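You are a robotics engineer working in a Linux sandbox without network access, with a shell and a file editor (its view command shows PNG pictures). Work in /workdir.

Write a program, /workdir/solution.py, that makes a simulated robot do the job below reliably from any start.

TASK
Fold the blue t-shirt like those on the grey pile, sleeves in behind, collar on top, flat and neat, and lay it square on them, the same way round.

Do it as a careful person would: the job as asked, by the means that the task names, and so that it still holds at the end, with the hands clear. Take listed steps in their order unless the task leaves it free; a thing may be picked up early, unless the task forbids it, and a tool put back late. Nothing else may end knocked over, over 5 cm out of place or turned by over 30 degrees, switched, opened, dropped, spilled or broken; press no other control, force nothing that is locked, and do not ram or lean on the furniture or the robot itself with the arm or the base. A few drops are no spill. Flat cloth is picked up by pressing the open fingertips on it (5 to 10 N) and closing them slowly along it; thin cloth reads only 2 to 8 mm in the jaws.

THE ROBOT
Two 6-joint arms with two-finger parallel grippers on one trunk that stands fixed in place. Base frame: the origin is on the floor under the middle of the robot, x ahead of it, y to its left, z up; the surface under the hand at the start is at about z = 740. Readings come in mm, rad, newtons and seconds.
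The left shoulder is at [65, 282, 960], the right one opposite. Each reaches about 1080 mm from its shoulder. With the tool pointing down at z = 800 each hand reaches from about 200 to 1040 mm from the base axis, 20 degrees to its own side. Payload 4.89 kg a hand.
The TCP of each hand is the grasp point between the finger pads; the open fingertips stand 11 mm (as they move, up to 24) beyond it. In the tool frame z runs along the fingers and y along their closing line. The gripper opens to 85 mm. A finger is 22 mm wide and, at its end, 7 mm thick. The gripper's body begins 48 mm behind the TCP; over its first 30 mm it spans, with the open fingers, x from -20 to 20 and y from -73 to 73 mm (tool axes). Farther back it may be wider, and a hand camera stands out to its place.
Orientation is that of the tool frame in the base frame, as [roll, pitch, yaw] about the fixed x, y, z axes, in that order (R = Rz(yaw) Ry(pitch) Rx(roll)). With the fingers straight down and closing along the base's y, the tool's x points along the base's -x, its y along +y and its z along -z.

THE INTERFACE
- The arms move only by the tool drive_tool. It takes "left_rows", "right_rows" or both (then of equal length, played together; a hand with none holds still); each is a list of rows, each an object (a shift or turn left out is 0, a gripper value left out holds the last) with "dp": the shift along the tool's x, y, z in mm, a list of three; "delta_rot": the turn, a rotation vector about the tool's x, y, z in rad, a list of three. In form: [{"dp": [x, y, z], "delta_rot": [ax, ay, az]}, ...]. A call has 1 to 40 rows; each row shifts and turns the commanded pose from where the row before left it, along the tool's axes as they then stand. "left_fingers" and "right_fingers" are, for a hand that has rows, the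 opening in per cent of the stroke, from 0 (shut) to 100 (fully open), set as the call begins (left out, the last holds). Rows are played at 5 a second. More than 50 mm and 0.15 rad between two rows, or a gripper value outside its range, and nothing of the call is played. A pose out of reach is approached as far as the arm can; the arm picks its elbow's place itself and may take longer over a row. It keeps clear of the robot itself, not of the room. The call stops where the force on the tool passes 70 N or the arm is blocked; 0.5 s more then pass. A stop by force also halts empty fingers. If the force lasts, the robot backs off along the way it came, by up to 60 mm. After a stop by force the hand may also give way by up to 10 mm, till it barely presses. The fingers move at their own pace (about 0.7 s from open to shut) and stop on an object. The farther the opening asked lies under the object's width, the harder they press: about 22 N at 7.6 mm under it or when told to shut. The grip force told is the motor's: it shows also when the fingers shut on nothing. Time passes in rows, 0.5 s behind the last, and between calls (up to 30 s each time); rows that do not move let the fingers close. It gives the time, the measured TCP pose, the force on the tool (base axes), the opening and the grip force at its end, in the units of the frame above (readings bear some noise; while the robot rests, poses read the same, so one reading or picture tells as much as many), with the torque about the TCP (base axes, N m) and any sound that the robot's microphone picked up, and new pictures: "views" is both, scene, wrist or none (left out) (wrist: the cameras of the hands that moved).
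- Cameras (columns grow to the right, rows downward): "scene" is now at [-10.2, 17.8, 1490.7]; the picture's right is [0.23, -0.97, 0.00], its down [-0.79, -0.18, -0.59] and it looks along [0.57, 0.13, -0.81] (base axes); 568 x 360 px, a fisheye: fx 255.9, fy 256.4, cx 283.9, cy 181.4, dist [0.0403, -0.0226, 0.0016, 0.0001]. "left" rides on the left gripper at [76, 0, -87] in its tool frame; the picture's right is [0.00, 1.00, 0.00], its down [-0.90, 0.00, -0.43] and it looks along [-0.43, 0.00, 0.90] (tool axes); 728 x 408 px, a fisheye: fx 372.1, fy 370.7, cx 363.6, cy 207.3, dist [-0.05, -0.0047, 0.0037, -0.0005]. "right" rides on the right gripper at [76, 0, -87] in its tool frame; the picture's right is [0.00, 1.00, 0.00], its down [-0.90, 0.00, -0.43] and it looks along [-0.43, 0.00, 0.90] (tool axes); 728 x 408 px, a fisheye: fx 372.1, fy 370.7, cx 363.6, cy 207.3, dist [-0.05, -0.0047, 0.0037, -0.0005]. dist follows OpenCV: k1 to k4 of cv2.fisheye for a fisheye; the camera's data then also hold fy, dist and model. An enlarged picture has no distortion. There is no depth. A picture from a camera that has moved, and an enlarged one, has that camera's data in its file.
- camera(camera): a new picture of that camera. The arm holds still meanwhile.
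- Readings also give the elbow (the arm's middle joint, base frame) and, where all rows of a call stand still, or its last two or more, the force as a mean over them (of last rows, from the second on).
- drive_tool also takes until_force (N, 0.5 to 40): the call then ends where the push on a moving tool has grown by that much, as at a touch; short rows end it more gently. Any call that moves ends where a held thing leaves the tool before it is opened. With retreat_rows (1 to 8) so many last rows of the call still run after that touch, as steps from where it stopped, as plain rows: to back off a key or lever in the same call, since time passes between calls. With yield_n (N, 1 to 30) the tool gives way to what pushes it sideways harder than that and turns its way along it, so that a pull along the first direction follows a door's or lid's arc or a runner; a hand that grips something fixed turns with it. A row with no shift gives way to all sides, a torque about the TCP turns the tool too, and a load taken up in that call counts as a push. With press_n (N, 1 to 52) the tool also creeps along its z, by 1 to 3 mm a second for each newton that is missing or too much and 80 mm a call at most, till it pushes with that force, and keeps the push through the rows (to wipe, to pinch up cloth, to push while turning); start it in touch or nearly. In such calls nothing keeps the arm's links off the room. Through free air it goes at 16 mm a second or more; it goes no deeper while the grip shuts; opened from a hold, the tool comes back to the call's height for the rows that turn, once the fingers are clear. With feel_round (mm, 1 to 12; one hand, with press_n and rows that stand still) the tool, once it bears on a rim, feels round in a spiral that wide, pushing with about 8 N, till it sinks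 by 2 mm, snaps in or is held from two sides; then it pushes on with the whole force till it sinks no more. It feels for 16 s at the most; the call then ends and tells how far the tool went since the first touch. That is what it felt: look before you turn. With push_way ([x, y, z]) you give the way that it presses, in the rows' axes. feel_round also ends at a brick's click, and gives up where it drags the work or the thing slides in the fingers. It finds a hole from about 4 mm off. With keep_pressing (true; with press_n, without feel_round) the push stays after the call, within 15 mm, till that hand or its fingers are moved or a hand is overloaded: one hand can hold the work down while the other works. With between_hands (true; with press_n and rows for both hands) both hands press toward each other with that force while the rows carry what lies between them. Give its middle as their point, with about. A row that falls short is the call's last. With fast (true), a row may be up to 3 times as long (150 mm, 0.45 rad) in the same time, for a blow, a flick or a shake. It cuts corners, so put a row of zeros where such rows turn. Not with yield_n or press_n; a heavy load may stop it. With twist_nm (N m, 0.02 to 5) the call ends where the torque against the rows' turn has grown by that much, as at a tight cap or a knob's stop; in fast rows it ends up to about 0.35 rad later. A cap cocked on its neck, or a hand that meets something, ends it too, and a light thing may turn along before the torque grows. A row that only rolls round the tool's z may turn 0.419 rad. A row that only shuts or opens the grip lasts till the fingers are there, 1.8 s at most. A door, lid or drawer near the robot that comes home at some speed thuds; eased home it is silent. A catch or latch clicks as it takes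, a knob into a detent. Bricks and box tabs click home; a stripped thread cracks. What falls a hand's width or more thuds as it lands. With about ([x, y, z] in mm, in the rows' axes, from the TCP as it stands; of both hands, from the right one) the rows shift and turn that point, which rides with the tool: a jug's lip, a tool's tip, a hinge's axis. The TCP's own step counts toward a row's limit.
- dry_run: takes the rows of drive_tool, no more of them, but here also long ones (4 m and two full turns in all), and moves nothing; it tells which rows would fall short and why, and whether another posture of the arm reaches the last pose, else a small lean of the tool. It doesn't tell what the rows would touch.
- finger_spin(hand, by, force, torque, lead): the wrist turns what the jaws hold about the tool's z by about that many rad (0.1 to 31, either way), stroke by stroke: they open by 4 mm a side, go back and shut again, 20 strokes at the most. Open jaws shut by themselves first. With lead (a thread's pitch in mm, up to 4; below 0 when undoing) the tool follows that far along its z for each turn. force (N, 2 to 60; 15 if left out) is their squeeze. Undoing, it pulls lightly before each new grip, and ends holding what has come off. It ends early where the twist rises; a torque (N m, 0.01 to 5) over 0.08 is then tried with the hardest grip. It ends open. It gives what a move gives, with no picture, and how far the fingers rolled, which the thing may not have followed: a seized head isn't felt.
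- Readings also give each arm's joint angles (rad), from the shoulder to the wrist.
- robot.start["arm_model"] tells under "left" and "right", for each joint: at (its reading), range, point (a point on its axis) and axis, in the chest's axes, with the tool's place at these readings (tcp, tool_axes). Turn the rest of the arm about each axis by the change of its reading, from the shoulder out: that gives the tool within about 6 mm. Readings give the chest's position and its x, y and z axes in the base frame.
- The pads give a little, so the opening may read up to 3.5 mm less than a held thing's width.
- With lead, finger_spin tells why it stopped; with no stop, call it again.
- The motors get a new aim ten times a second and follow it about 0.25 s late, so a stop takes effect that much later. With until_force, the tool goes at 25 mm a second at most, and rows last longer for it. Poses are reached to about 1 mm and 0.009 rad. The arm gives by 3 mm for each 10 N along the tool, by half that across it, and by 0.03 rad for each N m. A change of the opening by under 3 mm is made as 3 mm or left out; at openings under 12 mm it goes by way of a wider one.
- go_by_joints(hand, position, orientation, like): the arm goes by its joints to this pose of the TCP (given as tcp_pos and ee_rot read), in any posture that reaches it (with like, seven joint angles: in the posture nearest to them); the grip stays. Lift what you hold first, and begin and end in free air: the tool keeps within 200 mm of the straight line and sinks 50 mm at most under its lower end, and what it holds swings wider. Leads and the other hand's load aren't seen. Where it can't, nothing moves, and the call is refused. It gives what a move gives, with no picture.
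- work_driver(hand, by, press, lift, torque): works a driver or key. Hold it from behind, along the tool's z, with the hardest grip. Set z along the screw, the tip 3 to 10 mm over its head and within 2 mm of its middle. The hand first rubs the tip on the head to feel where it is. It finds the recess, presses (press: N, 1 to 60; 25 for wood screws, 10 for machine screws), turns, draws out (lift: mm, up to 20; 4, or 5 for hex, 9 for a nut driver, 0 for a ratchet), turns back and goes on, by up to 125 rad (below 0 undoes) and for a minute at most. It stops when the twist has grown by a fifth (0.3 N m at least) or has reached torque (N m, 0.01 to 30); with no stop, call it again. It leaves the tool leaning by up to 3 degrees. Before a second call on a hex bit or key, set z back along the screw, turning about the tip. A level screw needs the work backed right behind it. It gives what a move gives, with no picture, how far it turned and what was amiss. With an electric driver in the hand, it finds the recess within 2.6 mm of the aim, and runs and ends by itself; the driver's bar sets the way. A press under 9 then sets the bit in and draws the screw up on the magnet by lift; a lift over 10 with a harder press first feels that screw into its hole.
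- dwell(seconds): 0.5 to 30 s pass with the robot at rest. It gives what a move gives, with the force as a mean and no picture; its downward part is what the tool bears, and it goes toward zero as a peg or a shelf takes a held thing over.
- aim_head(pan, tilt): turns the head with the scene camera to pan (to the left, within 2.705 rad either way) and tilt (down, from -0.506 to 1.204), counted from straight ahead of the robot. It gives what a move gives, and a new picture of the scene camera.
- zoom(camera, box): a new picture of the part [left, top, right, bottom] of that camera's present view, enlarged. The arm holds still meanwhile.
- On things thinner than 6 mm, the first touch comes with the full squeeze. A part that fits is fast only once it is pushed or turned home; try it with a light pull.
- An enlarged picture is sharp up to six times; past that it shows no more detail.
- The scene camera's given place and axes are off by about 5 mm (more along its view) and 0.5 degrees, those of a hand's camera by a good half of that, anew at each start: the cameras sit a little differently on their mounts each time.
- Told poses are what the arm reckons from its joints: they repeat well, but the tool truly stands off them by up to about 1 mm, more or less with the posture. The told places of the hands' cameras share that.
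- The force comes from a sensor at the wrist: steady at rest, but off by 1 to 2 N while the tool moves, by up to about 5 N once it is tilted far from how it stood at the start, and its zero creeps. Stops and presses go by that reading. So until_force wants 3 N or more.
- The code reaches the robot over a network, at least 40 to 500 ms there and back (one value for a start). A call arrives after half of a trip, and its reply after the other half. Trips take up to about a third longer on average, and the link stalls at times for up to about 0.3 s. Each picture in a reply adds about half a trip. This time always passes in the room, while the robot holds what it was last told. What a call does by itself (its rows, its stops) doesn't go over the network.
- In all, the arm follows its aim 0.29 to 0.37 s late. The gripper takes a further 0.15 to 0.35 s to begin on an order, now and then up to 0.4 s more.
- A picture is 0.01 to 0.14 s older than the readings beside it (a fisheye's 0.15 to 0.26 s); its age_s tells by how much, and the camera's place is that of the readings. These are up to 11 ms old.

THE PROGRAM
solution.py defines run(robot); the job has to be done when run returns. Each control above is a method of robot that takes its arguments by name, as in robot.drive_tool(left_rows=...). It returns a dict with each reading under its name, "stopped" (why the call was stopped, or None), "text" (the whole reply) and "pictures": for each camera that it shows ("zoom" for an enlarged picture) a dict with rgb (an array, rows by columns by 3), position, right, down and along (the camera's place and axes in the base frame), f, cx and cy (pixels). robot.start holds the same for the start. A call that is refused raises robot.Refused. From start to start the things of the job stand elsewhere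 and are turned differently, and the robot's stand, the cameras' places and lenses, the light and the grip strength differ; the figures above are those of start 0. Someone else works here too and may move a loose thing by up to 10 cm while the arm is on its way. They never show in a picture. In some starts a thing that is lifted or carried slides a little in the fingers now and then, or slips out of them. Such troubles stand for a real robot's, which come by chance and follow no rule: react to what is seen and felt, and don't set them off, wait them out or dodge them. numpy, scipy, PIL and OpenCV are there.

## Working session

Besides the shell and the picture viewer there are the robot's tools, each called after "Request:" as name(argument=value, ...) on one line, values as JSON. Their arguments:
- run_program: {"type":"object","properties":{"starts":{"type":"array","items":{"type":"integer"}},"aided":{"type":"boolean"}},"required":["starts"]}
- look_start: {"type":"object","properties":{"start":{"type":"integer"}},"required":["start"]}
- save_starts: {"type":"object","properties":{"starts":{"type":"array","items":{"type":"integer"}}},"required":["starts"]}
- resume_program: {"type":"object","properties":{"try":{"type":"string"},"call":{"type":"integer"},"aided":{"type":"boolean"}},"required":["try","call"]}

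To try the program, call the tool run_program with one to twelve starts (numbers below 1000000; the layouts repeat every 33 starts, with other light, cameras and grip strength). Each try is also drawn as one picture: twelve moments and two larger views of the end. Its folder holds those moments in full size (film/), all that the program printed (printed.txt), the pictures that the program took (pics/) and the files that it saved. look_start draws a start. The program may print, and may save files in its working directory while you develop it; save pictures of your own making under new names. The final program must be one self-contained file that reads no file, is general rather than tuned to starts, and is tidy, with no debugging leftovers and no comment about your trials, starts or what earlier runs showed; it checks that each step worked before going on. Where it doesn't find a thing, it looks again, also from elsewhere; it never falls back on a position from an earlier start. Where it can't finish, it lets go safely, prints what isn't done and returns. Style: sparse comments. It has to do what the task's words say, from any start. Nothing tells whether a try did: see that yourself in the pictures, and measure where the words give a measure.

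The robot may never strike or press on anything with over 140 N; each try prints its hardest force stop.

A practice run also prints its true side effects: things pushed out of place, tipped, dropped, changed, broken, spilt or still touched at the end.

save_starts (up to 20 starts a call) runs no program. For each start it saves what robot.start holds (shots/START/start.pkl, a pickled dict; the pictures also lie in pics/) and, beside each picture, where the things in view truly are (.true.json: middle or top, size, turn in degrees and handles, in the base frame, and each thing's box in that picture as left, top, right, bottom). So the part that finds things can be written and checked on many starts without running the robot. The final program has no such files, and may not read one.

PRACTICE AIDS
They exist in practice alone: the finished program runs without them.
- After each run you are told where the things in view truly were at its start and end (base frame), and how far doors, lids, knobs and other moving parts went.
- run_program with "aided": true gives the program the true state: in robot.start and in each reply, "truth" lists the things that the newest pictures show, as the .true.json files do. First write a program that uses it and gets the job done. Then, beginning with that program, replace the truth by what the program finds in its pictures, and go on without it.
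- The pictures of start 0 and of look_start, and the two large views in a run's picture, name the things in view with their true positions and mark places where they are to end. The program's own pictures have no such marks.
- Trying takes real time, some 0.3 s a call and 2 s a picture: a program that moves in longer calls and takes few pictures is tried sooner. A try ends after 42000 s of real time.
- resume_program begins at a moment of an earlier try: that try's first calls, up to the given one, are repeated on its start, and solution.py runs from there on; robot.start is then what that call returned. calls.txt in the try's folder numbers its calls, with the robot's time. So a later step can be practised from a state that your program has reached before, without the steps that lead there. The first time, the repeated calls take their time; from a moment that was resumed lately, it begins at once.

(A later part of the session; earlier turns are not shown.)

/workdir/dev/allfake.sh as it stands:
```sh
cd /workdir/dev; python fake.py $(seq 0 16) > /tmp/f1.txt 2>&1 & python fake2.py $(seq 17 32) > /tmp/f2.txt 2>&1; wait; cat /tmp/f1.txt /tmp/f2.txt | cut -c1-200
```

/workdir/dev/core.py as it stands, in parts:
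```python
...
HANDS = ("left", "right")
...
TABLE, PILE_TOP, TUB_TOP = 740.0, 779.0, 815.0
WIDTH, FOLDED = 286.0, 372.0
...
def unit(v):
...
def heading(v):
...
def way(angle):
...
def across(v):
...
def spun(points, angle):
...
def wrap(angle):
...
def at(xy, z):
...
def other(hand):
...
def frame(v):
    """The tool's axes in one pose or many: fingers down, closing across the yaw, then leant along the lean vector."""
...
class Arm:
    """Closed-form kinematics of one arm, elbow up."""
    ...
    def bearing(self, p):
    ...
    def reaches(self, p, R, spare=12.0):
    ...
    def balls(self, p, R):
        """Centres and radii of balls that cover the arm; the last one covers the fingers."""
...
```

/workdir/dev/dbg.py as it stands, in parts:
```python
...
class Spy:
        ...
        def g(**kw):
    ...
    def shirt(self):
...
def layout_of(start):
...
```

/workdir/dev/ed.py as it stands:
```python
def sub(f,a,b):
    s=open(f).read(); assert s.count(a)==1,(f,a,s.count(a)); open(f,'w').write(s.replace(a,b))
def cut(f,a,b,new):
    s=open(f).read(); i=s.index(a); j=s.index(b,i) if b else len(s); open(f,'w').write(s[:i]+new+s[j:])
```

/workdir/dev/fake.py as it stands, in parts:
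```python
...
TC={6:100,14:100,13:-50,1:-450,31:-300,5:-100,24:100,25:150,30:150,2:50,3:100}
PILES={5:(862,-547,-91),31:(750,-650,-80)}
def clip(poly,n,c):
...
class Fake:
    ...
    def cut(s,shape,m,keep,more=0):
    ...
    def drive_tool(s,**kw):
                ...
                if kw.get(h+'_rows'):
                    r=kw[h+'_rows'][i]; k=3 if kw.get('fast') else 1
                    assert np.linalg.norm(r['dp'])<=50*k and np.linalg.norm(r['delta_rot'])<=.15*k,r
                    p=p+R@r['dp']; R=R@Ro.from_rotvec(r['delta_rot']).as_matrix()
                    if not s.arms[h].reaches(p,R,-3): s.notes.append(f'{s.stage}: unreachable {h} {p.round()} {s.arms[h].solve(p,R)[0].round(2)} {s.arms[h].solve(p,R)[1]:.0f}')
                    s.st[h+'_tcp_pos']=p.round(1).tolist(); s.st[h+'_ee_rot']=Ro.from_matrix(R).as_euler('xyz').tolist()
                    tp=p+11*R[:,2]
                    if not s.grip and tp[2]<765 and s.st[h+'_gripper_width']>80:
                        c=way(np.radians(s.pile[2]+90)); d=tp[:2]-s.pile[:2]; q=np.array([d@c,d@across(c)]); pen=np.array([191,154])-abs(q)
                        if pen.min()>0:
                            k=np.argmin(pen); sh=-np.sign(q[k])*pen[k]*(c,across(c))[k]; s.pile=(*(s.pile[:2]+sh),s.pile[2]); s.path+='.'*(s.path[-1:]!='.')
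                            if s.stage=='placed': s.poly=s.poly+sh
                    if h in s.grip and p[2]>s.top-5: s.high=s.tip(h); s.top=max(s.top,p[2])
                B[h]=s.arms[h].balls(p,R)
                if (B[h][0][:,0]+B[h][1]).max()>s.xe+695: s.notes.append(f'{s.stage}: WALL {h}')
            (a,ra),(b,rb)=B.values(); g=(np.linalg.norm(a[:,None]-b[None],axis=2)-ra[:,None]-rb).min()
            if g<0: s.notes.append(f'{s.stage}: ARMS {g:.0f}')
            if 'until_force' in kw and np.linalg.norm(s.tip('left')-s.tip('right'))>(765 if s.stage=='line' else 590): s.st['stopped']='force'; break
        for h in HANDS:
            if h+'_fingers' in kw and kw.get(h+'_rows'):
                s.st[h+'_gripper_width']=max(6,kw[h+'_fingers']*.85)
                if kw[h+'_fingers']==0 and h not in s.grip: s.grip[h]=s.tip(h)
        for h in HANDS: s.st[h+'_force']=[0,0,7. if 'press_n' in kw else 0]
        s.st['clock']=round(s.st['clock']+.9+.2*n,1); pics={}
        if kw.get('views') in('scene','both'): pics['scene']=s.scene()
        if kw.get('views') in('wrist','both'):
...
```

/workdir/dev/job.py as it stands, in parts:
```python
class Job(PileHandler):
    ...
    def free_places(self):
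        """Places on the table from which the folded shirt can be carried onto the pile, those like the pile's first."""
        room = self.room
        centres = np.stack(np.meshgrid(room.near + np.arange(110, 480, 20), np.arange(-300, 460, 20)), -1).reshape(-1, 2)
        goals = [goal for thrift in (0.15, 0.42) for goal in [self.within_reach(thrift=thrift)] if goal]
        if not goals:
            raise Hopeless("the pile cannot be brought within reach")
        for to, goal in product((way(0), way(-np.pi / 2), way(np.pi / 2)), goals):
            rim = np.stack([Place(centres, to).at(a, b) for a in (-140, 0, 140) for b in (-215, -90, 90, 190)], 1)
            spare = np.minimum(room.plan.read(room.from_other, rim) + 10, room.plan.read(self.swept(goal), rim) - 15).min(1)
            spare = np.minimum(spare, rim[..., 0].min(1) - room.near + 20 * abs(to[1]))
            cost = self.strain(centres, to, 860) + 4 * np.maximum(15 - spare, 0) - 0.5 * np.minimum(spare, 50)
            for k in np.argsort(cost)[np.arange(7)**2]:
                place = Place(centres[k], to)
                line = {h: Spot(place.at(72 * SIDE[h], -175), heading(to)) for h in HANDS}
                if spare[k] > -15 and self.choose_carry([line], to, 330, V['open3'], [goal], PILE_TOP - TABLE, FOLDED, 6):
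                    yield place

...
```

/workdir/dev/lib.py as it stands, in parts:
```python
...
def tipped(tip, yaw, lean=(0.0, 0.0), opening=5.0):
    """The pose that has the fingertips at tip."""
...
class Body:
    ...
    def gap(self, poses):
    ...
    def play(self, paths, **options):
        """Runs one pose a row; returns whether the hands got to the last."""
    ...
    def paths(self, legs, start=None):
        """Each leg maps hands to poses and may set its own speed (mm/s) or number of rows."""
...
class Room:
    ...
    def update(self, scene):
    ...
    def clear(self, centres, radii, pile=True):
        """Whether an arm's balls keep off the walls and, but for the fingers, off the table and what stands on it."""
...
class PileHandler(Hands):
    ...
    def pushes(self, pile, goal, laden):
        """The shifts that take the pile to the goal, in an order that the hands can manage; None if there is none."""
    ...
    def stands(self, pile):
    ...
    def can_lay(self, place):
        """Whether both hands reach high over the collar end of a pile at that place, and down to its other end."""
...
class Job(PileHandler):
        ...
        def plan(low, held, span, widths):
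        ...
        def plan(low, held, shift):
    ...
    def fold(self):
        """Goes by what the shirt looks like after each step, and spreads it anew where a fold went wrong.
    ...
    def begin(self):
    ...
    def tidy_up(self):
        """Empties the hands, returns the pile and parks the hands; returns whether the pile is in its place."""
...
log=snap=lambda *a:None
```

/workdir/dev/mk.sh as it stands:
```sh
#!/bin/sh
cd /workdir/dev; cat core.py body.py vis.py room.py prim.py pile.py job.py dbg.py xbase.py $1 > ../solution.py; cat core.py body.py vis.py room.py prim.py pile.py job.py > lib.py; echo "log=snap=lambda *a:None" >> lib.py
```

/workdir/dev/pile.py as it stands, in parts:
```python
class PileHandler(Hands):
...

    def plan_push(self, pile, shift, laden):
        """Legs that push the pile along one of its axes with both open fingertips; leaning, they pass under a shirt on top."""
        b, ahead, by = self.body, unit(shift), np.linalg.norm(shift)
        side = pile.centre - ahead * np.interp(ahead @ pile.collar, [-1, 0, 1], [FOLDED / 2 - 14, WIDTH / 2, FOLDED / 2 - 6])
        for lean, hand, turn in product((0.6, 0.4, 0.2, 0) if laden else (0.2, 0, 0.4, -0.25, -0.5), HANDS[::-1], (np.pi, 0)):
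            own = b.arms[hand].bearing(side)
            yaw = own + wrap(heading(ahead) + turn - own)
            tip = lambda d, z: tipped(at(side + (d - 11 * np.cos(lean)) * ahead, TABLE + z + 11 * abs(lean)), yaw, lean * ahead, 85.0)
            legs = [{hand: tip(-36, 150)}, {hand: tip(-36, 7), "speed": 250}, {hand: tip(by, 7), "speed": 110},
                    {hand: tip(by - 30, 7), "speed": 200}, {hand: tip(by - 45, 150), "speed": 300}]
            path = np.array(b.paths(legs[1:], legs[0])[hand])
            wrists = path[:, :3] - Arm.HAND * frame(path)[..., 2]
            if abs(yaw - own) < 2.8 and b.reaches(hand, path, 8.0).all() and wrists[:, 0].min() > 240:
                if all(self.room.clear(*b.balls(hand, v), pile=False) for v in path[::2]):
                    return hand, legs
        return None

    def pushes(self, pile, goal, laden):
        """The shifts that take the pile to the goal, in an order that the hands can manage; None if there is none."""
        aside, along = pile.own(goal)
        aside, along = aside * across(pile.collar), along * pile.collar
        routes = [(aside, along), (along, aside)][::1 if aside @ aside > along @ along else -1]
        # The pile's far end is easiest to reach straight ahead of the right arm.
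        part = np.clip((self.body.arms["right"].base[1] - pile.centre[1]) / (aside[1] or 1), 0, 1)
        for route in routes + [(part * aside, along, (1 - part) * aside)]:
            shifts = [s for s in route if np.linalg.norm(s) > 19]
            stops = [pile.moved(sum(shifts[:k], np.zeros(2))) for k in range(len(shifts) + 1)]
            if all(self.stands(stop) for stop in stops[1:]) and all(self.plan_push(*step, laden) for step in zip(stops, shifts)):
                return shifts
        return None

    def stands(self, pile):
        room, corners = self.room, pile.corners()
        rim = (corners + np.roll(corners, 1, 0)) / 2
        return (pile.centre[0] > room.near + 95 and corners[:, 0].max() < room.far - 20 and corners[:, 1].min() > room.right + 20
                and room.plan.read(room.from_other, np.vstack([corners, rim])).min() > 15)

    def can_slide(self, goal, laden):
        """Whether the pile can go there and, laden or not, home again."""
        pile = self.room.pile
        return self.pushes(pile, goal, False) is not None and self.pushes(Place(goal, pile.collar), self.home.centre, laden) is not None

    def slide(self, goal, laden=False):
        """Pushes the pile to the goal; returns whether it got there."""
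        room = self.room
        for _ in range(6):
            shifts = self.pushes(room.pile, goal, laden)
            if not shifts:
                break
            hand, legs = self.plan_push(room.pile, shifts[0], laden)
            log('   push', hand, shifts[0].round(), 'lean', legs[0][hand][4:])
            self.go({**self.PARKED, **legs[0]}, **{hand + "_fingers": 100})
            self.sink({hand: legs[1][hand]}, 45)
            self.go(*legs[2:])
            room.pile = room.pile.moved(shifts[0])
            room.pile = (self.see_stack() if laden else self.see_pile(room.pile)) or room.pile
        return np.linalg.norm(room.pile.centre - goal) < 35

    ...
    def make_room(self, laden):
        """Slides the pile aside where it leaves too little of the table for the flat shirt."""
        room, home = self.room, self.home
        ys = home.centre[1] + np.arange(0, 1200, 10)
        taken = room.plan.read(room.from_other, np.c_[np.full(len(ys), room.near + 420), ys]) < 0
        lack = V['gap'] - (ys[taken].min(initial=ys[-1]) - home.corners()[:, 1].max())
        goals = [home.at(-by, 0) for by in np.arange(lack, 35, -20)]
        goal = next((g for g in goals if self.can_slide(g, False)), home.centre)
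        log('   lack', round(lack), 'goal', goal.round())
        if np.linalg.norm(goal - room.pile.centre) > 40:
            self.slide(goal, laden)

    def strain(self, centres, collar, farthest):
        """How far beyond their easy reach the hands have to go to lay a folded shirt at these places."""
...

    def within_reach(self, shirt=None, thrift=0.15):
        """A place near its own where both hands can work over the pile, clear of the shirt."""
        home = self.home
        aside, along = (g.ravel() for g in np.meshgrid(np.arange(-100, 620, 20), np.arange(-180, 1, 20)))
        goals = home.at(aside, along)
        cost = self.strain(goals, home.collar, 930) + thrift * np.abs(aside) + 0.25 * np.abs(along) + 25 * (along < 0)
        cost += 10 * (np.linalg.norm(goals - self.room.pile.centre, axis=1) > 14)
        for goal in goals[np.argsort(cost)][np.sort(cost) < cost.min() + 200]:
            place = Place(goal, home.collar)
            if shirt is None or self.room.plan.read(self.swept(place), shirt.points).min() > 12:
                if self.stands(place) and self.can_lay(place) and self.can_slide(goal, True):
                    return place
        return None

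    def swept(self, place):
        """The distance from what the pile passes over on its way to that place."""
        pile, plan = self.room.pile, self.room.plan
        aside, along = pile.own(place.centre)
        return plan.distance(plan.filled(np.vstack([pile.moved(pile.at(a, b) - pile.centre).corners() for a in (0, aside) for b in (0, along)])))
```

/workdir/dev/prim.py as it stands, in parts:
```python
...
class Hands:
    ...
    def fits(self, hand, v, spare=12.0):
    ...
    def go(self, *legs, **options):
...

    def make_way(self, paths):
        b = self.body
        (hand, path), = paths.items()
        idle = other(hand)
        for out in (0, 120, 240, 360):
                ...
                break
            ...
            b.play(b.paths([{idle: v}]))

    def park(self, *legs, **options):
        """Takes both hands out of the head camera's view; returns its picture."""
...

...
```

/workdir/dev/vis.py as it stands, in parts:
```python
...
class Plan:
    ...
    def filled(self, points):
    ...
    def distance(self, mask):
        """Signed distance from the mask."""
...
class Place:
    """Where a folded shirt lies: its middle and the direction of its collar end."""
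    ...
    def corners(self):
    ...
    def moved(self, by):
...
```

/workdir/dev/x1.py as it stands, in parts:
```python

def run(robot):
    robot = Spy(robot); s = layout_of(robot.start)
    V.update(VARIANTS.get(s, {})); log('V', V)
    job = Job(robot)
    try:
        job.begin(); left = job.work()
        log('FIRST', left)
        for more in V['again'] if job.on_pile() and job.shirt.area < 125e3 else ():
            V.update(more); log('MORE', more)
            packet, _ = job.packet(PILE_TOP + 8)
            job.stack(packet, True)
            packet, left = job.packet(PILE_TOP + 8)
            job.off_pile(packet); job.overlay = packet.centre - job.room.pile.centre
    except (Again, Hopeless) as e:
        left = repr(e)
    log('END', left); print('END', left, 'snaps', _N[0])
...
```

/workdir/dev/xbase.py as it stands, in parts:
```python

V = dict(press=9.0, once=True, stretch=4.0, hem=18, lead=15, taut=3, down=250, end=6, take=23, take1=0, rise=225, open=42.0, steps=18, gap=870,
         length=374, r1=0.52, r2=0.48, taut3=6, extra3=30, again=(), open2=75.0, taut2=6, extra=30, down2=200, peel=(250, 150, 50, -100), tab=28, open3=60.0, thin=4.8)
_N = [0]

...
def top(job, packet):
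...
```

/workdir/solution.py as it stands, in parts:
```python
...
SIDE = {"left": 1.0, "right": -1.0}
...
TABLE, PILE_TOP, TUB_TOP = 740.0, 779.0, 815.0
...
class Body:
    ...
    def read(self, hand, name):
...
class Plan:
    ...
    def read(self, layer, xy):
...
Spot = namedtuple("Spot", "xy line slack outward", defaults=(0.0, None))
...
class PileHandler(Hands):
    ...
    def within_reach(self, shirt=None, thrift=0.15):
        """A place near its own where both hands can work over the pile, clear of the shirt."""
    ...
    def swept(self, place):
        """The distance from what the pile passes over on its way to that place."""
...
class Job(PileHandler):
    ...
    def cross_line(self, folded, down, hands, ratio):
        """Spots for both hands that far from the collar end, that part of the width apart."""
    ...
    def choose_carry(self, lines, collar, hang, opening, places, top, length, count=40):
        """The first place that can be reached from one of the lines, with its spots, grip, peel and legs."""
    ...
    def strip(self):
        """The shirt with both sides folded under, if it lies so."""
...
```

```bash
cd /workdir/dev && python - <<'E'
from ed import *
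cut('xbase.py',"V = dict(","_N = [0]","""V = dict(press=9.0, stretch=4.0, hem=18, lead=15, taut=3, taut1=4, down=250, end=6, take=np.array([3, 15]), rise=225, open=42.0, steps=16, redo=99, gap=920,
         length=374, r1=0.52, r2=0.48, taut3=6, extra3=30, open2=75.0, taut2=6, extra=30, down2=200, peel=(250, 150, 50, -100), tab=28, open3=60.0, thin=4.8)
""")
open('x1.py','w').write('''

def run(robot):
    robot = Spy(robot); s = layout_of(robot.start)
    V.update(VARIANTS.get(s, {})); log('V', V)
    job = Job(robot)
    try:
        job.begin(); left = job.fold()
    except (Again, Hopeless) as e:
        left = repr(e)
    log('END', left); print('END', left, 'snaps', _N[0], 'pile home', job.tidy_up())


VARIANTS = {}
''')
for f in ('fake.py','fake2.py'):
    sub(f,"31:(750,-650,-80)","31:(844,-658,-107)")
    sub(f,"if 'until_force' in kw and np.linalg","if kw.get('until_force',99)<9 and np.linalg")
E
sh mk.sh x1.py; python fake.py 3 | cut -c1-300
```

```text
3 500 .llfffsp.Pp. END None snaps 14 pile home True [-6. -2.] clock 245.4 cpu 9 0 
```

```bash
cd /workdir/dev && sh allfake.sh
```

```text
0 200 .llfffsp.Pp. END None snaps 14 pile home True [-0. -2.] clock 223.3 cpu 8 0 
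1 250 llfffsp.Pp END None snaps 14 pile home False [-106.  471.] clock 207.0 cpu 8 0 
2 250 .llfffsp.Pp. END None snaps 14 pile home True [-0. -2.] clock 222.1 cpu 8 0 
3 500 .llfffsp.Pp. END None snaps 14 pile home True [-6. -2.] clock 245.4 cpu 10 0 
4 400 .llfffsp.Pp. END None snaps 14 pile home True [-0. -2.] clock 223.7 cpu 8 0 
5 550 .llfffspllfffs. END it could not be folded and laid on the pile snaps 15 pile home True [0. 0.] clock 282.4 cpu 41 2 ['relined']
6 250 .llfffsp.Pp. END None snaps 14 pile home True [ 0. -3.] clock 221.9 cpu 9 0 
7 200 .llfffsp.Pp. END None snaps 14 pile home True [ 0. -3.] clock 222.9 cpu 8 0 
8 300 .llfffsp.Pp. END None snaps 14 pile home True [ 0. -2.] clock 223.1 cpu 8 0 
9 400 .llfffsp.Pp. END None snaps 14 pile home True [-9. -0.] clock 246.5 cpu 8 0 
10 250 .llfffsp.Pp. END None snaps 14 pile home True [-0. -3.] clock 222.9 cpu 8 0 
11 300 .llfffsp.Pp. END None snaps 14 pile home True [-0. -2.] clock 222.7 cpu 8 0 
12 300 .llfffsp.Pp. END None snaps 14 pile home True [-0. -2.] clock 223.5 cpu 8 0 
13 450 .llfffs END Hopeless('the pile cannot be brought within reach') snaps 8 pile home False [   5. -140.] clock 134.3 cpu 32 0 
14 300 .llfffsp.Pp. END None snaps 14 pile home True [ 0. -2.] clock 219.7 cpu 8 0 
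15 450 .llfffsp.Pp. END None snaps 14 pile home True [ 0. -2.] clock 223.3 cpu 6 0 
16 400 .llfffsp.Pp. END None snaps 14 pile home True [ 1. -3.] clock 220.3 cpu 8 0 
17 250 .llfffsp.Pp. END None snaps 14 pile home True [-0. -2.] clock 220.3 cpu 7 0 
18 300 .llfffsp.Pp. END None snaps 14 pile home True [-0. -2.] clock 222.9 cpu 8 0 
19 300 .llfffsp.Pp. END None snaps 14 pile home True [ 0. -2.] clock 220.3 cpu 8 0 
20 250 .llfffsp.Pp. END None snaps 14 pile home True [ 0. -2.] clock 220.7 cpu 8 0 
21 450 llfffsp.Pp. END None snaps 14 pile home True [ 0. -2.] clock 213.2 cpu 8 0 
22 400 .llfffsp.Pp. END None snaps 14 pile home True [ 0. -2.] clock 222.1 cpu 8 0 
23 300 .llfffsp.Pp. END None snaps 14 pile home True [ 0. -2.] clock 220.7 cpu 8 0 
24 200 .llfffsp.Pp. END None snaps 14 pile home True [-0. -3.] clock 223.9 cpu 8 0 
25 250 .llfffsp.Pp END None snaps 14 pile home True [0. 1.] clock 209.2 cpu 8 0 
26 300 .llfffsp.Pp. END None snaps 14 pile home True [-1. -3.] clock 224.3 cpu 8 0 
27 400 .llfffsp.Pp. END None snaps 14 pile home True [-7. -0.] clock 245.5 cpu 8 0 
28 350 llfffsp.Pp. END None snaps 14 pile home True [ 1. -3.] clock 206.8 cpu 9 0 
29 400 .llfffsp.Pp. END None snaps 14 pile home True [-7. -0.] clock 245.1 cpu 8 0 
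30 550 .llfffsp.Pp. END None snaps 14 pile home True [-6.  2.] clock 250.5 cpu 33 0 
31 500 .llfffs. END Hopeless('the pile cannot be brought within reach') snaps 8 pile home True [-0. -0.] clock 189.9 cpu 4 0 
32 200 .llfffsp.Pp. END None snaps 14 pile home True [-0.  0.] clock 217.1 cpu 8 0 
```

```bash
cd /workdir/dev && for s in 1 13 5 31; do python fake.py $s > /dev/null; echo "== $s"; grep -E "pile|push|lack|carry|REACH|REDO|AGAIN|END|folded" /tmp/fake/log.txt | grep -v "^V " | cut -c1-170 | head -24; done; cat why2.py
```

```text
== 1
   pile [ 505.93 -904.25] [0.99 0.1 ] 290 359 20
   lack 131 goal [ 506. -904.]
   folded [ 535. -353.] [ 0.02 -1.  ] size 257 688 ext 264 691 fill 0.946 notch 23 peaks [ 70. -77.]
   carry [ 601. -322.] [ 468. -324.] [ 542. -100.] [1. 0.] 150 [0.1 0. ] [0.4 0. ] [0.2 0.1] [0.2 0.4] [0.1 0.1] [0.2 0.4]
   folded [544. -98.] [1.   0.02] size 289 358 ext 291 362 fill 0.939 notch 23 peaks [ 74. -76.]
   pile [ 505.96 -904.49] [0.99 0.1 ] 291 359 21
   push right [-50. 478.] lean [-0.02  0.2 ]
   pile [ 455.86 -427.18] [0.99 0.1 ] 291 358 21
   push right [-39.  -4.] lean [-0.2  -0.02]
   pile [ 398.23 -433.3 ] [0.99 0.11] 291 362 22
   carry [392. -32.] [ 394. -170.] [ 398. -433.] [0.99 0.11] 250 [ 0.  -0.1] [-0.  0.] [ 0.7 -0. ] [-0.  0.] [-0.5 -0.2] [-0.6 -0.1]
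   folded [ 398. -433.] [0.99 0.11] size 289 358 ext 291 360 fill 0.943 notch 22 peaks [ 72. -75.]
   folded [ 398. -433.] [0.99 0.11] size 289 358 ext 291 360 fill 0.943 notch 22 peaks [ 72. -75.]
END None
== 13
   pile [ 737.63 -445.93] [1.   0.04] 290 359 21
   lack 179 goal [ 743. -585.]
   push right [   5. -139.] lean [ 0.01 -0.2 ]
   pile [ 742.73 -585.72] [1.   0.03] 290 359 21
   folded [673. -26.] [ 0.01 -1.  ] size 257 687 ext 266 690 fill 0.942 notch 23 peaks [ 72. -78.]
END Hopeless('the pile cannot be brought within reach')
== 5
   pile [ 854.2  -547.07] [ 1.   -0.01] 290 359 21
   lack 125 goal [ 853. -612.]
   push right [ -1. -65.] lean [-0.  -0.2]
   pile [ 852.79 -613.69] [ 1.   -0.02] 290 358 21
   folded [771. -25.] [ 0.01 -1.  ] size 258 689 ext 266 692 fill 0.94 notch 23 peaks [ 69. -78.]
   OUT OF REACH
   folded [756. -24.] [ 0.01 -1.  ] size 255 689 ext 264 691 fill 0.939 notch 23 peaks [ 71. -76.]
   OUT OF REACH
END it could not be folded and laid on the pile
   push right [ 1. 67.] lean [-0.01 -0.25]
   pile [ 854.06 -547.09] [ 1.   -0.01] 290 359 20
== 31
   pile [ 836.44 -656.44] [ 0.96 -0.29] 290 358 22
   lack 259 goal [ 796. -789.]
   push right [ -41. -133.] lean [-0.06 -0.19]
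   pile [ 795.49 -789.65] [ 0.96 -0.29] 290 359 21
   folded [ 781. -214.] [-0.01 -1.  ] size 265 688 ext 273 692 fill 0.945 notch 21 peaks [ 82. -64.]
END Hopeless('the pile cannot be brought within reach')
   push right [ 40. 133.] lean [-0.07 -0.24]
   pile [ 830.37 -675.23] [ 0.96 -0.29] 252 359 16
   push right [ 6. 19.] lean [0.06 0.19]
   pile [ 830.28 -675.1 ] [ 0.96 -0.28] 251 358 16
   push right [ 6. 19.] lean [0.06 0.19]
   pile [ 830.37 -675.02] [ 0.96 -0.29] 251 358 16
   push right [ 6. 19.] lean [0.06 0.19]
   pile [ 830.11 -675.82] [ 0.96 -0.29] 251 359 15
   push right [ 6. 20.] lean [0.06 0.19]
   pile [ 830.14 -675.24] [ 0.96 -0.29] 251 358 15
   push right [ 6. 19.] lean [0.06 0.19]
   pile [ 830.1  -675.44] [ 0.96 -0.29] 251 358 15
import sys; A=sys.argv[1:]; sys.argv=['x']; sys.path.insert(0,'/workdir/dev')
from fake import *
import collections
from itertools import islice
oc=S.Job.carry
class Stop(Exception): pass
def carry(self, folded, down, ratio, opening, places, top, length):
    for hands in (HANDS,HANDS[::-1]):
        spots=self.cross_line(folded,down,hands,ratio)
        grips=list(islice(self.grips(spots,opening=opening,above=12.0),40))
        print('spots',{h:s.xy.round() for h,s in spots.items()},'grips',len(grips),[len(list(self.pinching(h,s,opening=opening,above=12.))) for h,s in spots.items()])
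    print([ (p.centre.round().tolist(),p.collar.round(1).tolist()) for p in places])
    ol=S.Hands.poses; C=collections.Counter()
    def poses(self,places,height,*a,**k):
        r=ol(self,places,height,*a,**k)
        if r is None: C[(round(height),*[tuple((v//20*20).astype(int).tolist()) for v in places.values()])]+=1
        return r
    S.Hands.poses=poses
    try:
        r=oc(self,folded,down,ratio,opening,places,top,length)
        if not r: print(C.most_common(8)); print([[v.round(2) for v in g[1].values()] for g in grips[:3]]); raise Stop
        return r
    finally: S.Hands.poses=ol
S.Job.carry=carry
for n in A:
    F=Fake(int(n)); S.Job.shows_front=lambda self,p:F.front
    try: S.run(F)
    except Stop: pass
```

```bash
cd /workdir/dev && cat > why3.py <<'E'
import sys; A=sys.argv[1:]; sys.argv=['x']; sys.path.insert(0,'/workdir/dev')
from fake import *
class Stop(Exception): pass
def fp(self):
    home=self.home; print('home',home.centre.round(),'pile',self.room.pile.centre.round(),'right',self.room.right,'near',self.room.near,'far',self.room.far)
    for along in range(0,-301,-40):
        row=''
        for aside in range(-100,620,20):
            p=S.Place(home.at(aside,along),home.collar)
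            row+='s' if not self.stands(p) else 'l' if not self.can_lay(p) else 'o' if self.pushes(self.room.pile,p.centre,False) is None else 'b' if self.pushes(p,home.centre,True) is None else '#'
        print(f'{along:5d}',row)
    raise Stop
    yield
S.Job.free_places=fp
for n in A:
    F=Fake(int(n)); S.Job.shows_front=lambda self,p:F.front
    try: S.run(F)
    except Stop: pass
E
python why3.py 1 13 31 5 30 3
```

```text
home [ 506. -904.] pile [ 506. -904.] right -1244.259521484375 near 251.78863525390625 far 943.7886352539062
    0 ssslllllllllllllllllllllllllll######
  -40 sssllllllllllllllllllllllllll#######
  -80 ssslllllllllllllllllllllllllllllllbb
 -120 sssllllllllllllllllllllllsssssssssss
 -160 sssllsssssssssssssssssssssssssssssss
 -200 ssssssssssssssssssssssssssssssssssss
 -240 ssssssssssssssssssssssssssssssssssss
 -280 ssssssssssssssssssssssssssssssssssss
home [ 738. -446.] pile [ 743. -586.] right -845.6656494140625 near 448.65380859375 far 1144.65380859375
    0 lllllllllllllllllllllllllllllllllloo
  -40 llllllllllllllllloooooooollllooooooo
  -80 lllllllllllllllooooooooooooooooooooo
 -120 lllllllllllllooooooooooooooooooooooo
 -160 lllllllllllloooooooooooooooooooooooo
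 -200 ssssssssssssssssssssssssssssssssssss
 -240 ssssssssssssssssssssssssssssssssssss
 -280 ssssssssssssssssssssssssssssssssssss
home [ 836. -656.] pile [ 795. -790.] right -1090.73095703125 near 495.66754150390625 far 1195.66748046875
    0 lllllllllllllllllllllllllllsssssssss
  -40 llllllllllllllllllllllllllllllllllss
  -80 llllllllllllllllllllllllllllllllllll
 -120 llllllllllllllllllllllllllllllllllll
 -160 llllllllllllllllllllllllllllllllllll
 -200 llllllllllllllllllllllllllllllllllll
 -240 ssslllllllllllllllllllllllllllllllll
 -280 ssssssssslllllllllllllllllooooooolll
home [ 854. -547.] pile [ 853. -614.] right -893.0850830078125 near 546.637451171875 far 1246.637451171875
    0 llllllllllllllllllllllllllllllllllll
  -40 llllllllllllllllllllllllllllllllllll
  -80 llllllllllllllllllllllllllllllllllll
 -120 llllllllllllllllllllllllllllllllllll
 -160 lllllllllllllllllllllll######lllllll
 -200 llllllllllllllllllll################
 -240 ssssssssssssssssssssssssssssssssssss
 -280 ssssssssssssssssssssssssssssssssssss
home [ 845. -222.] pile [ 818. -372.] right -647.0093383789062 near 550.5867919921875 far 1250.5867919921875
    0 llllllllllllllllllllllllllllllllllll
  -40 llllllllllllllllllllllllllllllllllll
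  -80 llllllllllllllllllllllllllllllllllll
 -120 llllllllllllllllllllllllllllllllllll
 -160 lllll########lllllllllllllllllllllll
 -200 sssss#oooooooooollllllllllllllllllll
 -240 ssssssssssssssssooooooooooolllllllll
 -280 ssssssssssssssssssssssssssssllllllll
home [ 755. -231.] pile [ 762. -440.] right -692.23828125 near 497.20330810546875 far 1197.203369140625
    0 llllllllllllllllllllllllllllllllllll
  -40 llllllll##lllllllllll######lllllllll
  -80 lllll########################lllllll
 -120 llll############################llll
 -160 ll#######sssssssssssssssssssssssssss
 -200 ssssssssssssssssssssssssssssssssssss
 -240 ssssssssssssssssssssssssssssssssssss
 -280 ssssssssssssssssssssssssssssssssssss
```

```bash
cd /workdir/dev && python - <<'E'
from ed import *
cut('pile.py',"    def plan_push(","    def stands(",'''    def plan_push(self, pile, shift, laden):
        """Legs that push the pile by one of its sides with both open fingertips; leaning, they pass under a shirt on top."""
        b, ahead, by = self.body, unit(shift), np.linalg.norm(shift)
        quarter = int(round(heading(spun(ahead, -heading(pile.collar))) / (np.pi / 2)))
        normal = spun(pile.collar, quarter * np.pi / 2)
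        side = pile.centre - ahead * (FOLDED / 2 - 6, WIDTH / 2, FOLDED / 2 - 14, WIDTH / 2)[quarter] / (ahead @ normal)
        for lean, hand, turn in product((0.6, 0.4, 0.2, 0) if laden else (0.2, 0, 0.4, -0.25, -0.5), HANDS[::-1], (np.pi, 0)):
            own = b.arms[hand].bearing(side)
            yaw = own + wrap(heading(normal) + turn - own)
            tip = lambda d, z: tipped(at(side + (d - 11 * np.cos(lean)) * ahead, TABLE + z + 11 * abs(lean)), yaw, lean * normal, 85.0)
            legs = [{hand: tip(-36, 150)}, {hand: tip(-36, 7), "speed": 250}, {hand: tip(by, 7), "speed": 110},
                    {hand: tip(by - 30, 7), "speed": 200}, {hand: tip(by - 45, 150), "speed": 300}]
            path = np.array(b.paths(legs[1:], legs[0])[hand])
            wrists = path[:, :3] - Arm.HAND * frame(path)[..., 2]
            if abs(yaw - own) < 2.8 and b.reaches(hand, path, 8.0).all() and wrists[:, 0].min() > 240:
                if all(self.room.clear(*b.balls(hand, v), pile=False) for v in path[::2]):
                    return hand, legs
        return None

    def lanes(self, xy):
        """Axes for pushing: the pile's own, turned a little toward the table's."""
        angle = heading(self.home.collar)
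        return Place(xy, way(angle - np.clip(angle, -0.3, 0.3)))

    def pushes(self, pile, goal, laden):
        """The shifts that take the pile to the goal, in an order that the hands can manage; None if there is none."""
        lanes = self.lanes(pile.centre)
        aside, along = lanes.own(goal)
        aside, along = aside * across(lanes.collar), along * lanes.collar
        routes = [(aside, along), (along, aside)][::1 if aside @ aside > along @ along else -1]
        # The pile's far end is easiest to reach straight ahead of the right arm.
        part = np.clip((self.body.arms["right"].base[1] - pile.centre[1]) / (aside[1] or 1), 0, 1)
        for route in routes + [(part * aside, along, (1 - part) * aside)]:
            shifts = [s for s in route if np.linalg.norm(s) > 19]
            stops = [pile.moved(sum(shifts[:k], np.zeros(2))) for k in range(len(shifts) + 1)]
            if all(self.stands(stop) for stop in stops[1:]) and all(self.plan_push(*step, laden) for step in zip(stops, shifts)):
                return shifts
        return None

''')
cut('pile.py',"    def can_slide(","    def slide(",'''    def can_slide(self, goal, laden):
        """Whether the pile can go there and, laden or not, home again, even if it overshoots."""
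        pile, home = self.room.pile, self.home.centre
        beyond = goal + np.clip(goal - home, -20, 20)
        return (self.pushes(pile, goal, False) is not None
                and all(self.pushes(Place(xy, pile.collar), home, laden) is not None for xy in (goal, beyond)))

''')
sub('pile.py',"goals = [home.at(-by, 0) for by","goals = [self.lanes(home.centre).at(-by, 0) for by")
sub('pile.py',"        goals = home.at(aside, along)\n","        goals = self.lanes(home.centre).at(aside, along)\n")
sub('pile.py',"np.arange(-100, 620, 20), np.arange(-180, 1, 20)","np.arange(-100, 660, 20), np.arange(-200, 1, 20)")
sub('pile.py',"""        pile, plan = self.room.pile, self.room.plan
        aside, along = pile.own(place.centre)
        return plan.distance(plan.filled(np.vstack([pile.moved(pile.at(a, b) - pile.centre).corners() for a in (0, aside) for b in (0, along)])))""",
"""        pile, plan, lanes = self.room.pile, self.room.plan, self.lanes(self.room.pile.centre)
        aside, along = lanes.own(place.centre)
        return plan.distance(plan.filled(np.vstack([Place(lanes.at(a, b), pile.collar).corners() for a in (0, aside) for b in (0, along)])))""")
sub('why3.py',"home.at(aside,along)","self.lanes(home.centre).at(aside,along)")
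sub('why3.py',"range(0,-301,-40)","range(0,-221,-20)")
sub('why3.py',"'b' if self.pushes(p,home.centre,True) is None","'b' if not self.can_slide(p.centre,True)")
sub('why3.py',"range(-100,620,20)","range(-100,660,20)")
E
sh mk.sh x1.py; python why3.py 31 5; python fake.py 1 13 31 5 30| cut -c1-200
```

```text
home [ 836. -656.] pile [ 828. -734.] right -1090.73095703125 near 495.66754150390625 far 1195.66748046875
    0 llllllllllllllllllllllllllllllllllllll
  -20 llllllllllllllllllllllllllllllllllllll
  -40 llllllllllllllllllllllllllllllllllllll
  -60 llllllllllllllllllllllllllllllllllllll
  -80 llllllllllllllllllllllllllllllllllllll
 -100 lllllllllllllllllllllllllllllllll##lll
 -120 lllllllllllllllllllllllllllllll######b
 -140 llllllllllllllllllllllllllllll########
 -160 lllllllllllllllllllllllllllll#########
 -180 lllllllllllllllllllllllllll###########
 -200 llllllllllllllllllllllllll############
 -220 lllllllllllllllllllllllll#############
home [ 854. -547.] pile [ 853. -593.] right -893.0850830078125 near 546.637451171875 far 1246.637451171875
    0 llllllllllllllllllllllllllllllllllllll
  -20 llllllllllllllllllllllllllllllllllllll
  -40 llllllllllllllllllllllllllllllllllllll
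  -60 llllllllllllllllllllllllllllllllllllll
  -80 llllllllllllllllllllllllllllllllllllll
 -100 llllllllllllllllllllllllllllllllllllll
 -120 llllllllllllllllllllllllllllllllllllll
 -140 llllllllllllllllllllllll##llllllllllll
 -160 llllllllllllllllllllll########lllllll#
 -180 lllllllllllllllllllll###########ll####
 -200 llllllllllllllllllll###bbbbbbbbbbbbbbb
 -220 ssssssssssssssssssssssssssssssssssssss
1 250 llfffsp.Pp. END None snaps 14 pile home True [-16.  -4.] clock 240.5 cpu 8 13 ['packet: ARMS -20']
13 450 .llfffsp.Pp. END None snaps 14 pile home True [-8. -1.] clock 243.5 cpu 8 0 
31 500 .llfffspllfffs. END it could not be folded and laid on the pile snaps 15 pile home True [13. -7.] clock 292.1 cpu 11 2 ['relined']
5 550 .llfffsp.p.Pp. END None snaps 16 pile home True [-8. -5.] clock 298.2 cpu 31 2 ['packet: ARMS -8']
30 550 .llfffspllfffs. END it could not be folded and laid on the pile snaps 15 pile home True [15. -3.] clock 297.2 cpu 88 2 ['relined']
```

```bash
cd /workdir/dev && cat > why4.py <<'E'
import sys; A=sys.argv[1:]; sys.argv=['x']; sys.path.insert(0,'/workdir/dev')
from fake import *
from solution import *
class Stop(Exception): pass
def fa(self,strip):
    room=self.room; print('strip',strip.centre.round(),strip.collar.round(2),'pile',room.pile.centre.round())
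    lines = [self.cross_line(strip, 374, hands, .52) for hands in (HANDS, HANDS[::-1])]
    for thrift in (.15,.42):
        goal=self.within_reach(thrift=thrift); print('goal',goal.centre.round())
        for to in (way(0), way(-np.pi / 2), way(np.pi / 2)):
            print(' to',to.round())
            for x in room.near+np.arange(110,400,40):
                row=''
                for y in np.arange(-500,460,40):
                    p=Place(np.array([x,y]),to); rim=np.array([p.at(a,b) for a in (-140,0,140) for b in (-215,-90,90,190)])
                    spare=min(np.minimum(room.plan.read(room.from_other, rim) + 10, room.plan.read(self.swept(goal), rim) - 15).min(),rim[:,0].min()-room.near+20*abs(to[1]))
                    line = {h: Spot(p.at(72 * SIDE[h], -175), heading(to)) for h in HANDS}
                    if spare<-15: row+='.'; continue
                    a=self.choose_carry(lines,strip.collar,340,75.,[p],0.,FOLDED,4) is not None
                    b=self.choose_carry([line], to, 330, 60., [goal], PILE_TOP - TABLE, FOLDED, 4) is not None
                    row+='x12#'[a+2*b]
                if row.strip('.'): print(f'  {x:5.0f}',row)
    raise Stop
S.Job.fold_across=fa
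for n in A:
    F=Fake(int(n)); S.Job.shows_front=lambda self,p:F.front
    try: S.run(F)
    except Stop: pass
E
(python why4.py 30 > /tmp/a.txt &  python why4.py 31 > /tmp/b.txt; wait); cat /tmp/a.txt /tmp/b.txt
```

```text
strip [746. 212.] [0.01 1.  ] pile [ 837. -353.]
goal [665. -62.]
 to [1. 0.]
    781 ...................22222
    821 ...................22222
    861 ...................22222
    901 ...................22222
    941 ...................2222x
 to [ 0. -1.]
    661 .....................xxx
    701 .....................xxx
    741 .....................xxx
    781 .....................xxx
    821 .....................xxx
    861 ....................xxxx
    901 ....................xxxx
    941 ....................xxxx
 to [0. 1.]
    661 .....................222
    701 .....................222
    741 .....................22x
    781 .....................2xx
    821 .....................xxx
    861 .....................xxx
    901 .....................xxx
    941 .....................xxx
goal [665. -62.]
 to [1. 0.]
    781 ...................22222
    821 ...................22222
    861 ...................22222
    901 ...................22222
    941 ...................2222x
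 to [ 0. -1.]
    661 .....................xxx
    701 .....................xxx
    741 .....................xxx
    781 .....................xxx
    821 .....................xxx
    861 ....................xxxx
    901 ....................xxxx
    941 ....................xxxx
 to [0. 1.]
    661 .....................222
    701 .....................222
    741 .....................22x
    781 .....................2xx
    821 .....................xxx
    861 .....................xxx
    901 .....................xxx
    941 .....................xxx
strip [ 796. -173.] [-0.01 -1.  ] pile [ 828. -734.]
goal [636. -76.]
 to [1. 0.]
 to [ 0. -1.]
 to [0. 1.]
goal [636. -96.]
 to [1. 0.]
 to [ 0. -1.]
 to [0. 1.]
```

```bash
cd /workdir/dev && python - <<'E'
from ed import *
sub('pile.py',"np.arange(-200, 1, 20)","np.arange(-240, 1, 20)")
sub('pile.py',"thrift * np.abs(aside) + 0.25","thrift * np.abs(aside + 100 * (thrift > 1)) + 0.25")
sub('pile.py',"[np.sort(cost) < cost.min() + 200]","[np.sort(cost) < cost.min() + 200 + 400 * thrift]")
sub('job.py',"for thrift in (0.15, 0.42) for goal","for thrift in (0.15, 0.42, 2.0) for goal")
sub('job.py',"product((way(0), way(-np.pi / 2), way(np.pi / 2)), goals)","product((self.home.collar, way(0), way(-np.pi / 2), way(np.pi / 2)), goals)")
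sub('job.py',"20 * abs(to[1]))","20 * round(abs(to[1])))")
for f in ('fake.py','fake2.py'):
    sub(f,"ARMS {g:.0f}'","ARMS {g:.0f} {s.tip(HANDS[0]).round()} {s.tip(HANDS[1]).round()}'")
E
sh mk.sh x1.py; (python fake.py 1 31 > /tmp/a.txt & python fake2.py 5 30 > /tmp/b.txt; wait); cut -c1-220 /tmp/a.txt /tmp/b.txt; grep -hE "START|push|carry|REACH" /tmp/fake/log.txt /tmp/fake2/log.txt | cut -c1-150
```

```text
1 250 llfffsp.Pp. END None snaps 14 pile home True [-16.  -4.] clock 240.5 cpu 9 13 ['packet: ARMS -20 [ 217. -351.] [ 380. -510.]']
31 500 .llfffsp. END Hopeless('the pile cannot be brought within reach') snaps 10 pile home False [119. 340.] clock 191.9 cpu 25 0 
5 550 .llfffsp.p.Pp. END None snaps 16 pile home True [-8. -6.] clock 297.0 cpu 43 4 ['packet: ARMS -10 [ 559. -240.] [ 487. -328.]']
30 550 .llfffsp.Pp. END None snaps 14 pile home True [-6. -4.] clock 266.5 cpu 53 0 
START 1
   carry [ 601. -322.] [ 468. -324.] [362.  40.] [ 0. -1.] 150 [0.1 0. ] [0.4 0. ] [ 0.1 -0.1] [0.4 0. ] [ 0.1 -0.1] [0.4 0.2]
   push right [ -0. 560.] lean [-0.02  0.2 ]
   push left [58.  0.] lean [-0.25 -0.03]
   carry [431. 190.] [292. 188.] [ 498. -345.] [0.99 0.1 ] 250 [-0.1 -0. ] [0.2 0. ] [ 0.5 -0.1] [0.1 0.2] [ 0.1 -0.1] [0.1 0.2]
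   push right [   0. -559.] lean [ 0.06 -0.6 ]
   push right [-51.  -0.] lean [-0.2  -0.02]
START 31
   push right [  0. -79.] lean [-0.06 -0.19]
   push right [23.  0.] lean [ 0.19 -0.06]
   carry [ 866. -144.] [ 727. -142.] [746.  80.] [ 0.96 -0.29] 50 [ 0.4 -0.1] [ 0.7 -0. ] [0.7 0.2] [0.6 0.6] [0.4 0.3] [0.6 0.6]
   push right [ -0. 457.] lean [-0.07 -0.24]
   OUT OF REACH
START 5
   push right [  0. -45.] lean [-0.  -0.2]
   carry [837.   6.] [702.   5.] [777. 120.] [ 1.   -0.01] 50 [-0.1 -0.1] [0.2 0. ] [ 0.6 -0.1] [0.9 0.2] [ 0.1 -0.1] [0.2 0.2]
   push right [ -0. 173.] lean [-0.   -0.25]
   push right [-202.   -0.] lean [ 0.5  -0.01]
   OUT OF REACH
   carry [628. 192.] [628.  53.] [777. 100.] [ 1.   -0.01] 250 [0. 0.] [-0.  0.] [ 0.5 -0. ] [ 0.9 -0. ] [ 0. -0.] [0. 0.]
   push left [19.  0.] lean [ 0.2 -0. ]
   push right [ -0. 209.] lean [0.  0.2]
   carry [627. 173.] [624.  35.] [ 648. -207.] [ 1.   -0.02] 250 [ 0. -0.] [0. 0.] [ 0.7 -0. ] [ 0.1 -0. ] [ 0. -0.] [0. 0.]
   push right [   0. -340.] lean [-0.01 -0.6 ]
   push right [212.   0.] lean [ 0.2 -0. ]
START 30
   push right [   0. -131.] lean [-0. -0.]
   push right [23.  0.] lean [ 0.2  -0.04]
   carry [678. 182.] [813. 181.] [701. 220.] [0. 1.] 50 [-0.1  0. ] [ 0.2 -0. ] [-0.1 -0.1] [0.2 0.8] [-0.1 -0.1] [0.2 0.2]
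   push right [-172.   -0.] lean [ 0.49 -0.09]
   push right [ -0. 178.] lean [-0.04 -0.25]
   carry [631.  71.] [769.  71.] [ 681. -148.] [ 0.98 -0.18] 150 [0.2 0. ] [-0.1 -0. ] [ 0.6 -0.4] [0.1 0.1] [ 0.2 -0.3] [0.1 0.1]
   push right [164.   0.] lean [ 0.59 -0.11]
   push left [  0. -48.] lean [-0.11 -0.59]
   push right [21.  0.] lean [ 0.59 -0.11]
```

```bash
cd /workdir/dev && python - <<'E'
from ed import *
cut('prim.py',"    def make_way(","    def park(",'''    def refuge(self, hand, path, home):
        """The nearest pose, from home outward, in which the idle hand is clear of the other one's path."""
        idle = other(hand)
        for out in (0, 120, 240, 360):
            v = home + [0, out * SIDE[idle], out / 4, 0, 0, 0]
            if (not out or self.fits(idle, v)) and min(self.body.gap({hand: p, idle: v}) for p in path) > 35:
                return v
        return None

    def make_way(self, paths):
        b = self.body
        (hand, path), = paths.items()
        idle = other(hand)
        v = None if idle in self.holding else self.refuge(hand, path, b.now[idle])
        if v is not None and np.any(v != b.now[idle]):
            b.play(b.paths([{idle: v}]))

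''')
sub('pile.py',"""                if all(self.room.clear(*b.balls(hand, v), pile=False) for v in path[::2]):
""","""                clear = all(self.room.clear(*b.balls(hand, v), pile=False) for v in path[::2])
                if clear and self.refuge(hand, path[[0, -1]], self.PARKED[other(hand)]) is not None:
""")
sub('pile.py',"""            self.go({**self.PARKED, **legs[0]}, **{hand + "_fingers": 100})
""","""            idle = {other(hand): self.refuge(hand, [leg[hand] for leg in legs], self.PARKED[other(hand)])}
            if idle[other(hand)] is not None:
                self.go(idle)
            self.go(legs[0], **{hand + "_fingers": 100})
""")
sub('pile.py',"pile.centre[0] > room.near + 95 and","pile.centre[0] > room.near + 80 and")
cut('pile.py',"    def within_reach(","    def swept(",'''    def within_reach(self, shirt=None, thrift=0.15):
        """A place near its own where both hands can work over the pile, clear of the shirt."""
        home = self.home
        aside, along = (g.ravel() for g in np.meshgrid(np.arange(-100, 660, 20), np.arange(-240, 1, 20)))
        goals = self.lanes(home.centre).at(aside, along)
        cost = self.strain(goals, home.collar, 930) + thrift * np.abs(aside + 100 * (thrift > 1)) + 0.25 * np.abs(along) + 25 * (along < 0)
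        cost += 10 * (np.linalg.norm(goals - self.room.pile.centre, axis=1) > 14)
        likely = (self.strain(goals, home.collar, 1030) < 60) & (goals[:, 0] > self.room.near + 100)
        for goal in goals[likely][np.argsort(cost[likely])]:
            place = Place(goal, home.collar)
            if shirt is None or self.room.plan.read(self.swept(place), shirt.points).min() > 12:
                if self.stands(place) and self.can_lay(place) and self.can_slide(goal, True):
                    return place
        return None

''')
for f in ('fake.py','fake2.py'):
    sub(f,"pen=np.array([191,154])-abs(q)","pen=np.array([183 if q[0]>0 else 191,154])-abs(q)")
    sub(f,"sh=-np.sign(q[k])*pen[k]*(c,across(c))[k];","sh=-np.sign(q[k])*pen[k]*(c,across(c))[k]; mv=unit((R@r['dp'])[:2]); sh=mv*(sh@sh)/(mv@sh) if mv@unit(sh)>.9 else sh;")
E
sh mk.sh x1.py; (python fake.py 1 31 > /tmp/a.txt & python fake2.py 5 30 > /tmp/b.txt; wait); cut -c1-220 /tmp/a.txt /tmp/b.txt; grep -hE "START|push|carry|REACH" /tmp/fake/log.txt /tmp/fake2/log.txt | cut -c1-150
```

```text
1 250 llfffs END Hopeless('the pile cannot be brought within reach') snaps 8 pile home True [0. 0.] clock 120.8 cpu 5 0 
31 500 .llfffsp.Pp. END None snaps 14 pile home True [-7. -5.] clock 256.0 cpu 11 0 
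5 550 .llfffsp.Pp. END None snaps 14 pile home True [-8. -2.] clock 263.8 cpu 8 0 
30 550 .llfffsp.Pp. END None snaps 14 pile home True [-6. -3.] clock 256.2 cpu 58 0 
START 1
START 31
   push right [  0. -79.] lean [-0.06 -0.19]
   carry [ 866. -154.] [ 727. -153.] [606. 120.] [ 0. -1.] 50 [ 0.4 -0. ] [0. 0.] [ 0.4 -0.3] [0. 0.] [ 0.4 -0.3] [0.  0.1]
   push right [ -0. 460.] lean [-0.15 -0.48]
   push right [-240.   -0.] lean [ 0.48 -0.14]
   carry [676. 268.] [537. 269.] [ 584. -273.] [ 0.96 -0.29] 250 [-0.1  0. ] [ 0.2 -0. ] [ 0.7 -0.3] [0.1 0.2] [ 0.1 -0.1] [0.1 0.2]
   push right [   0. -383.] lean [-0.17 -0.57]
   push right [252.   0.] lean [ 0.19 -0.06]
START 5
   push right [  0. -45.] lean [-0.  -0.2]
   carry [837.   6.] [702.   5.] [777. 200.] [ 1.   -0.01] 150 [0. 0.] [0.6 0. ] [ 0.5 -0. ] [1.  0.6] [0. 0.] [0.5 0.6]
   push right [ -0. 173.] lean [-0.   -0.25]
   push right [-200.   -0.] lean [ 0.5  -0.01]
   push right [ -0. 293.] lean [0.  0.2]
   carry [629. 273.] [627. 134.] [ 643. -127.] [ 1.   -0.02] 250 [ 0. -0.] [0. 0.] [ 0.5 -0. ] [ 0.1 -0. ] [ 0. -0.] [0. 0.]
   push right [   0. -420.] lean [-0.01 -0.6 ]
   push right [211.   0.] lean [ 0.2 -0. ]
START 30
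   push right [   0. -131.] lean [-0. -0.]
   carry [678. 182.] [813. 180.] [701. 220.] [0. 1.] 50 [-0.1  0. ] [ 0.2 -0. ] [-0.1 -0.1] [0.2 0.8] [-0.1 -0.1] [0.2 0.2]
   push right [-180.   -0.] lean [ 0.49 -0.09]
   push right [ -0. 212.] lean [-0.09 -0.49]
   carry [631.  71.] [769.  72.] [ 653. -142.] [ 0.98 -0.17] 150 [0.2 0. ] [-0.1 -0. ] [ 0.5 -0.3] [0.1 0.1] [ 0.2 -0.3] [0.1 0.1]
   push right [192.   0.] lean [ 0.59 -0.1 ]
   push left [  0. -80.] lean [-0.1  -0.59]
```

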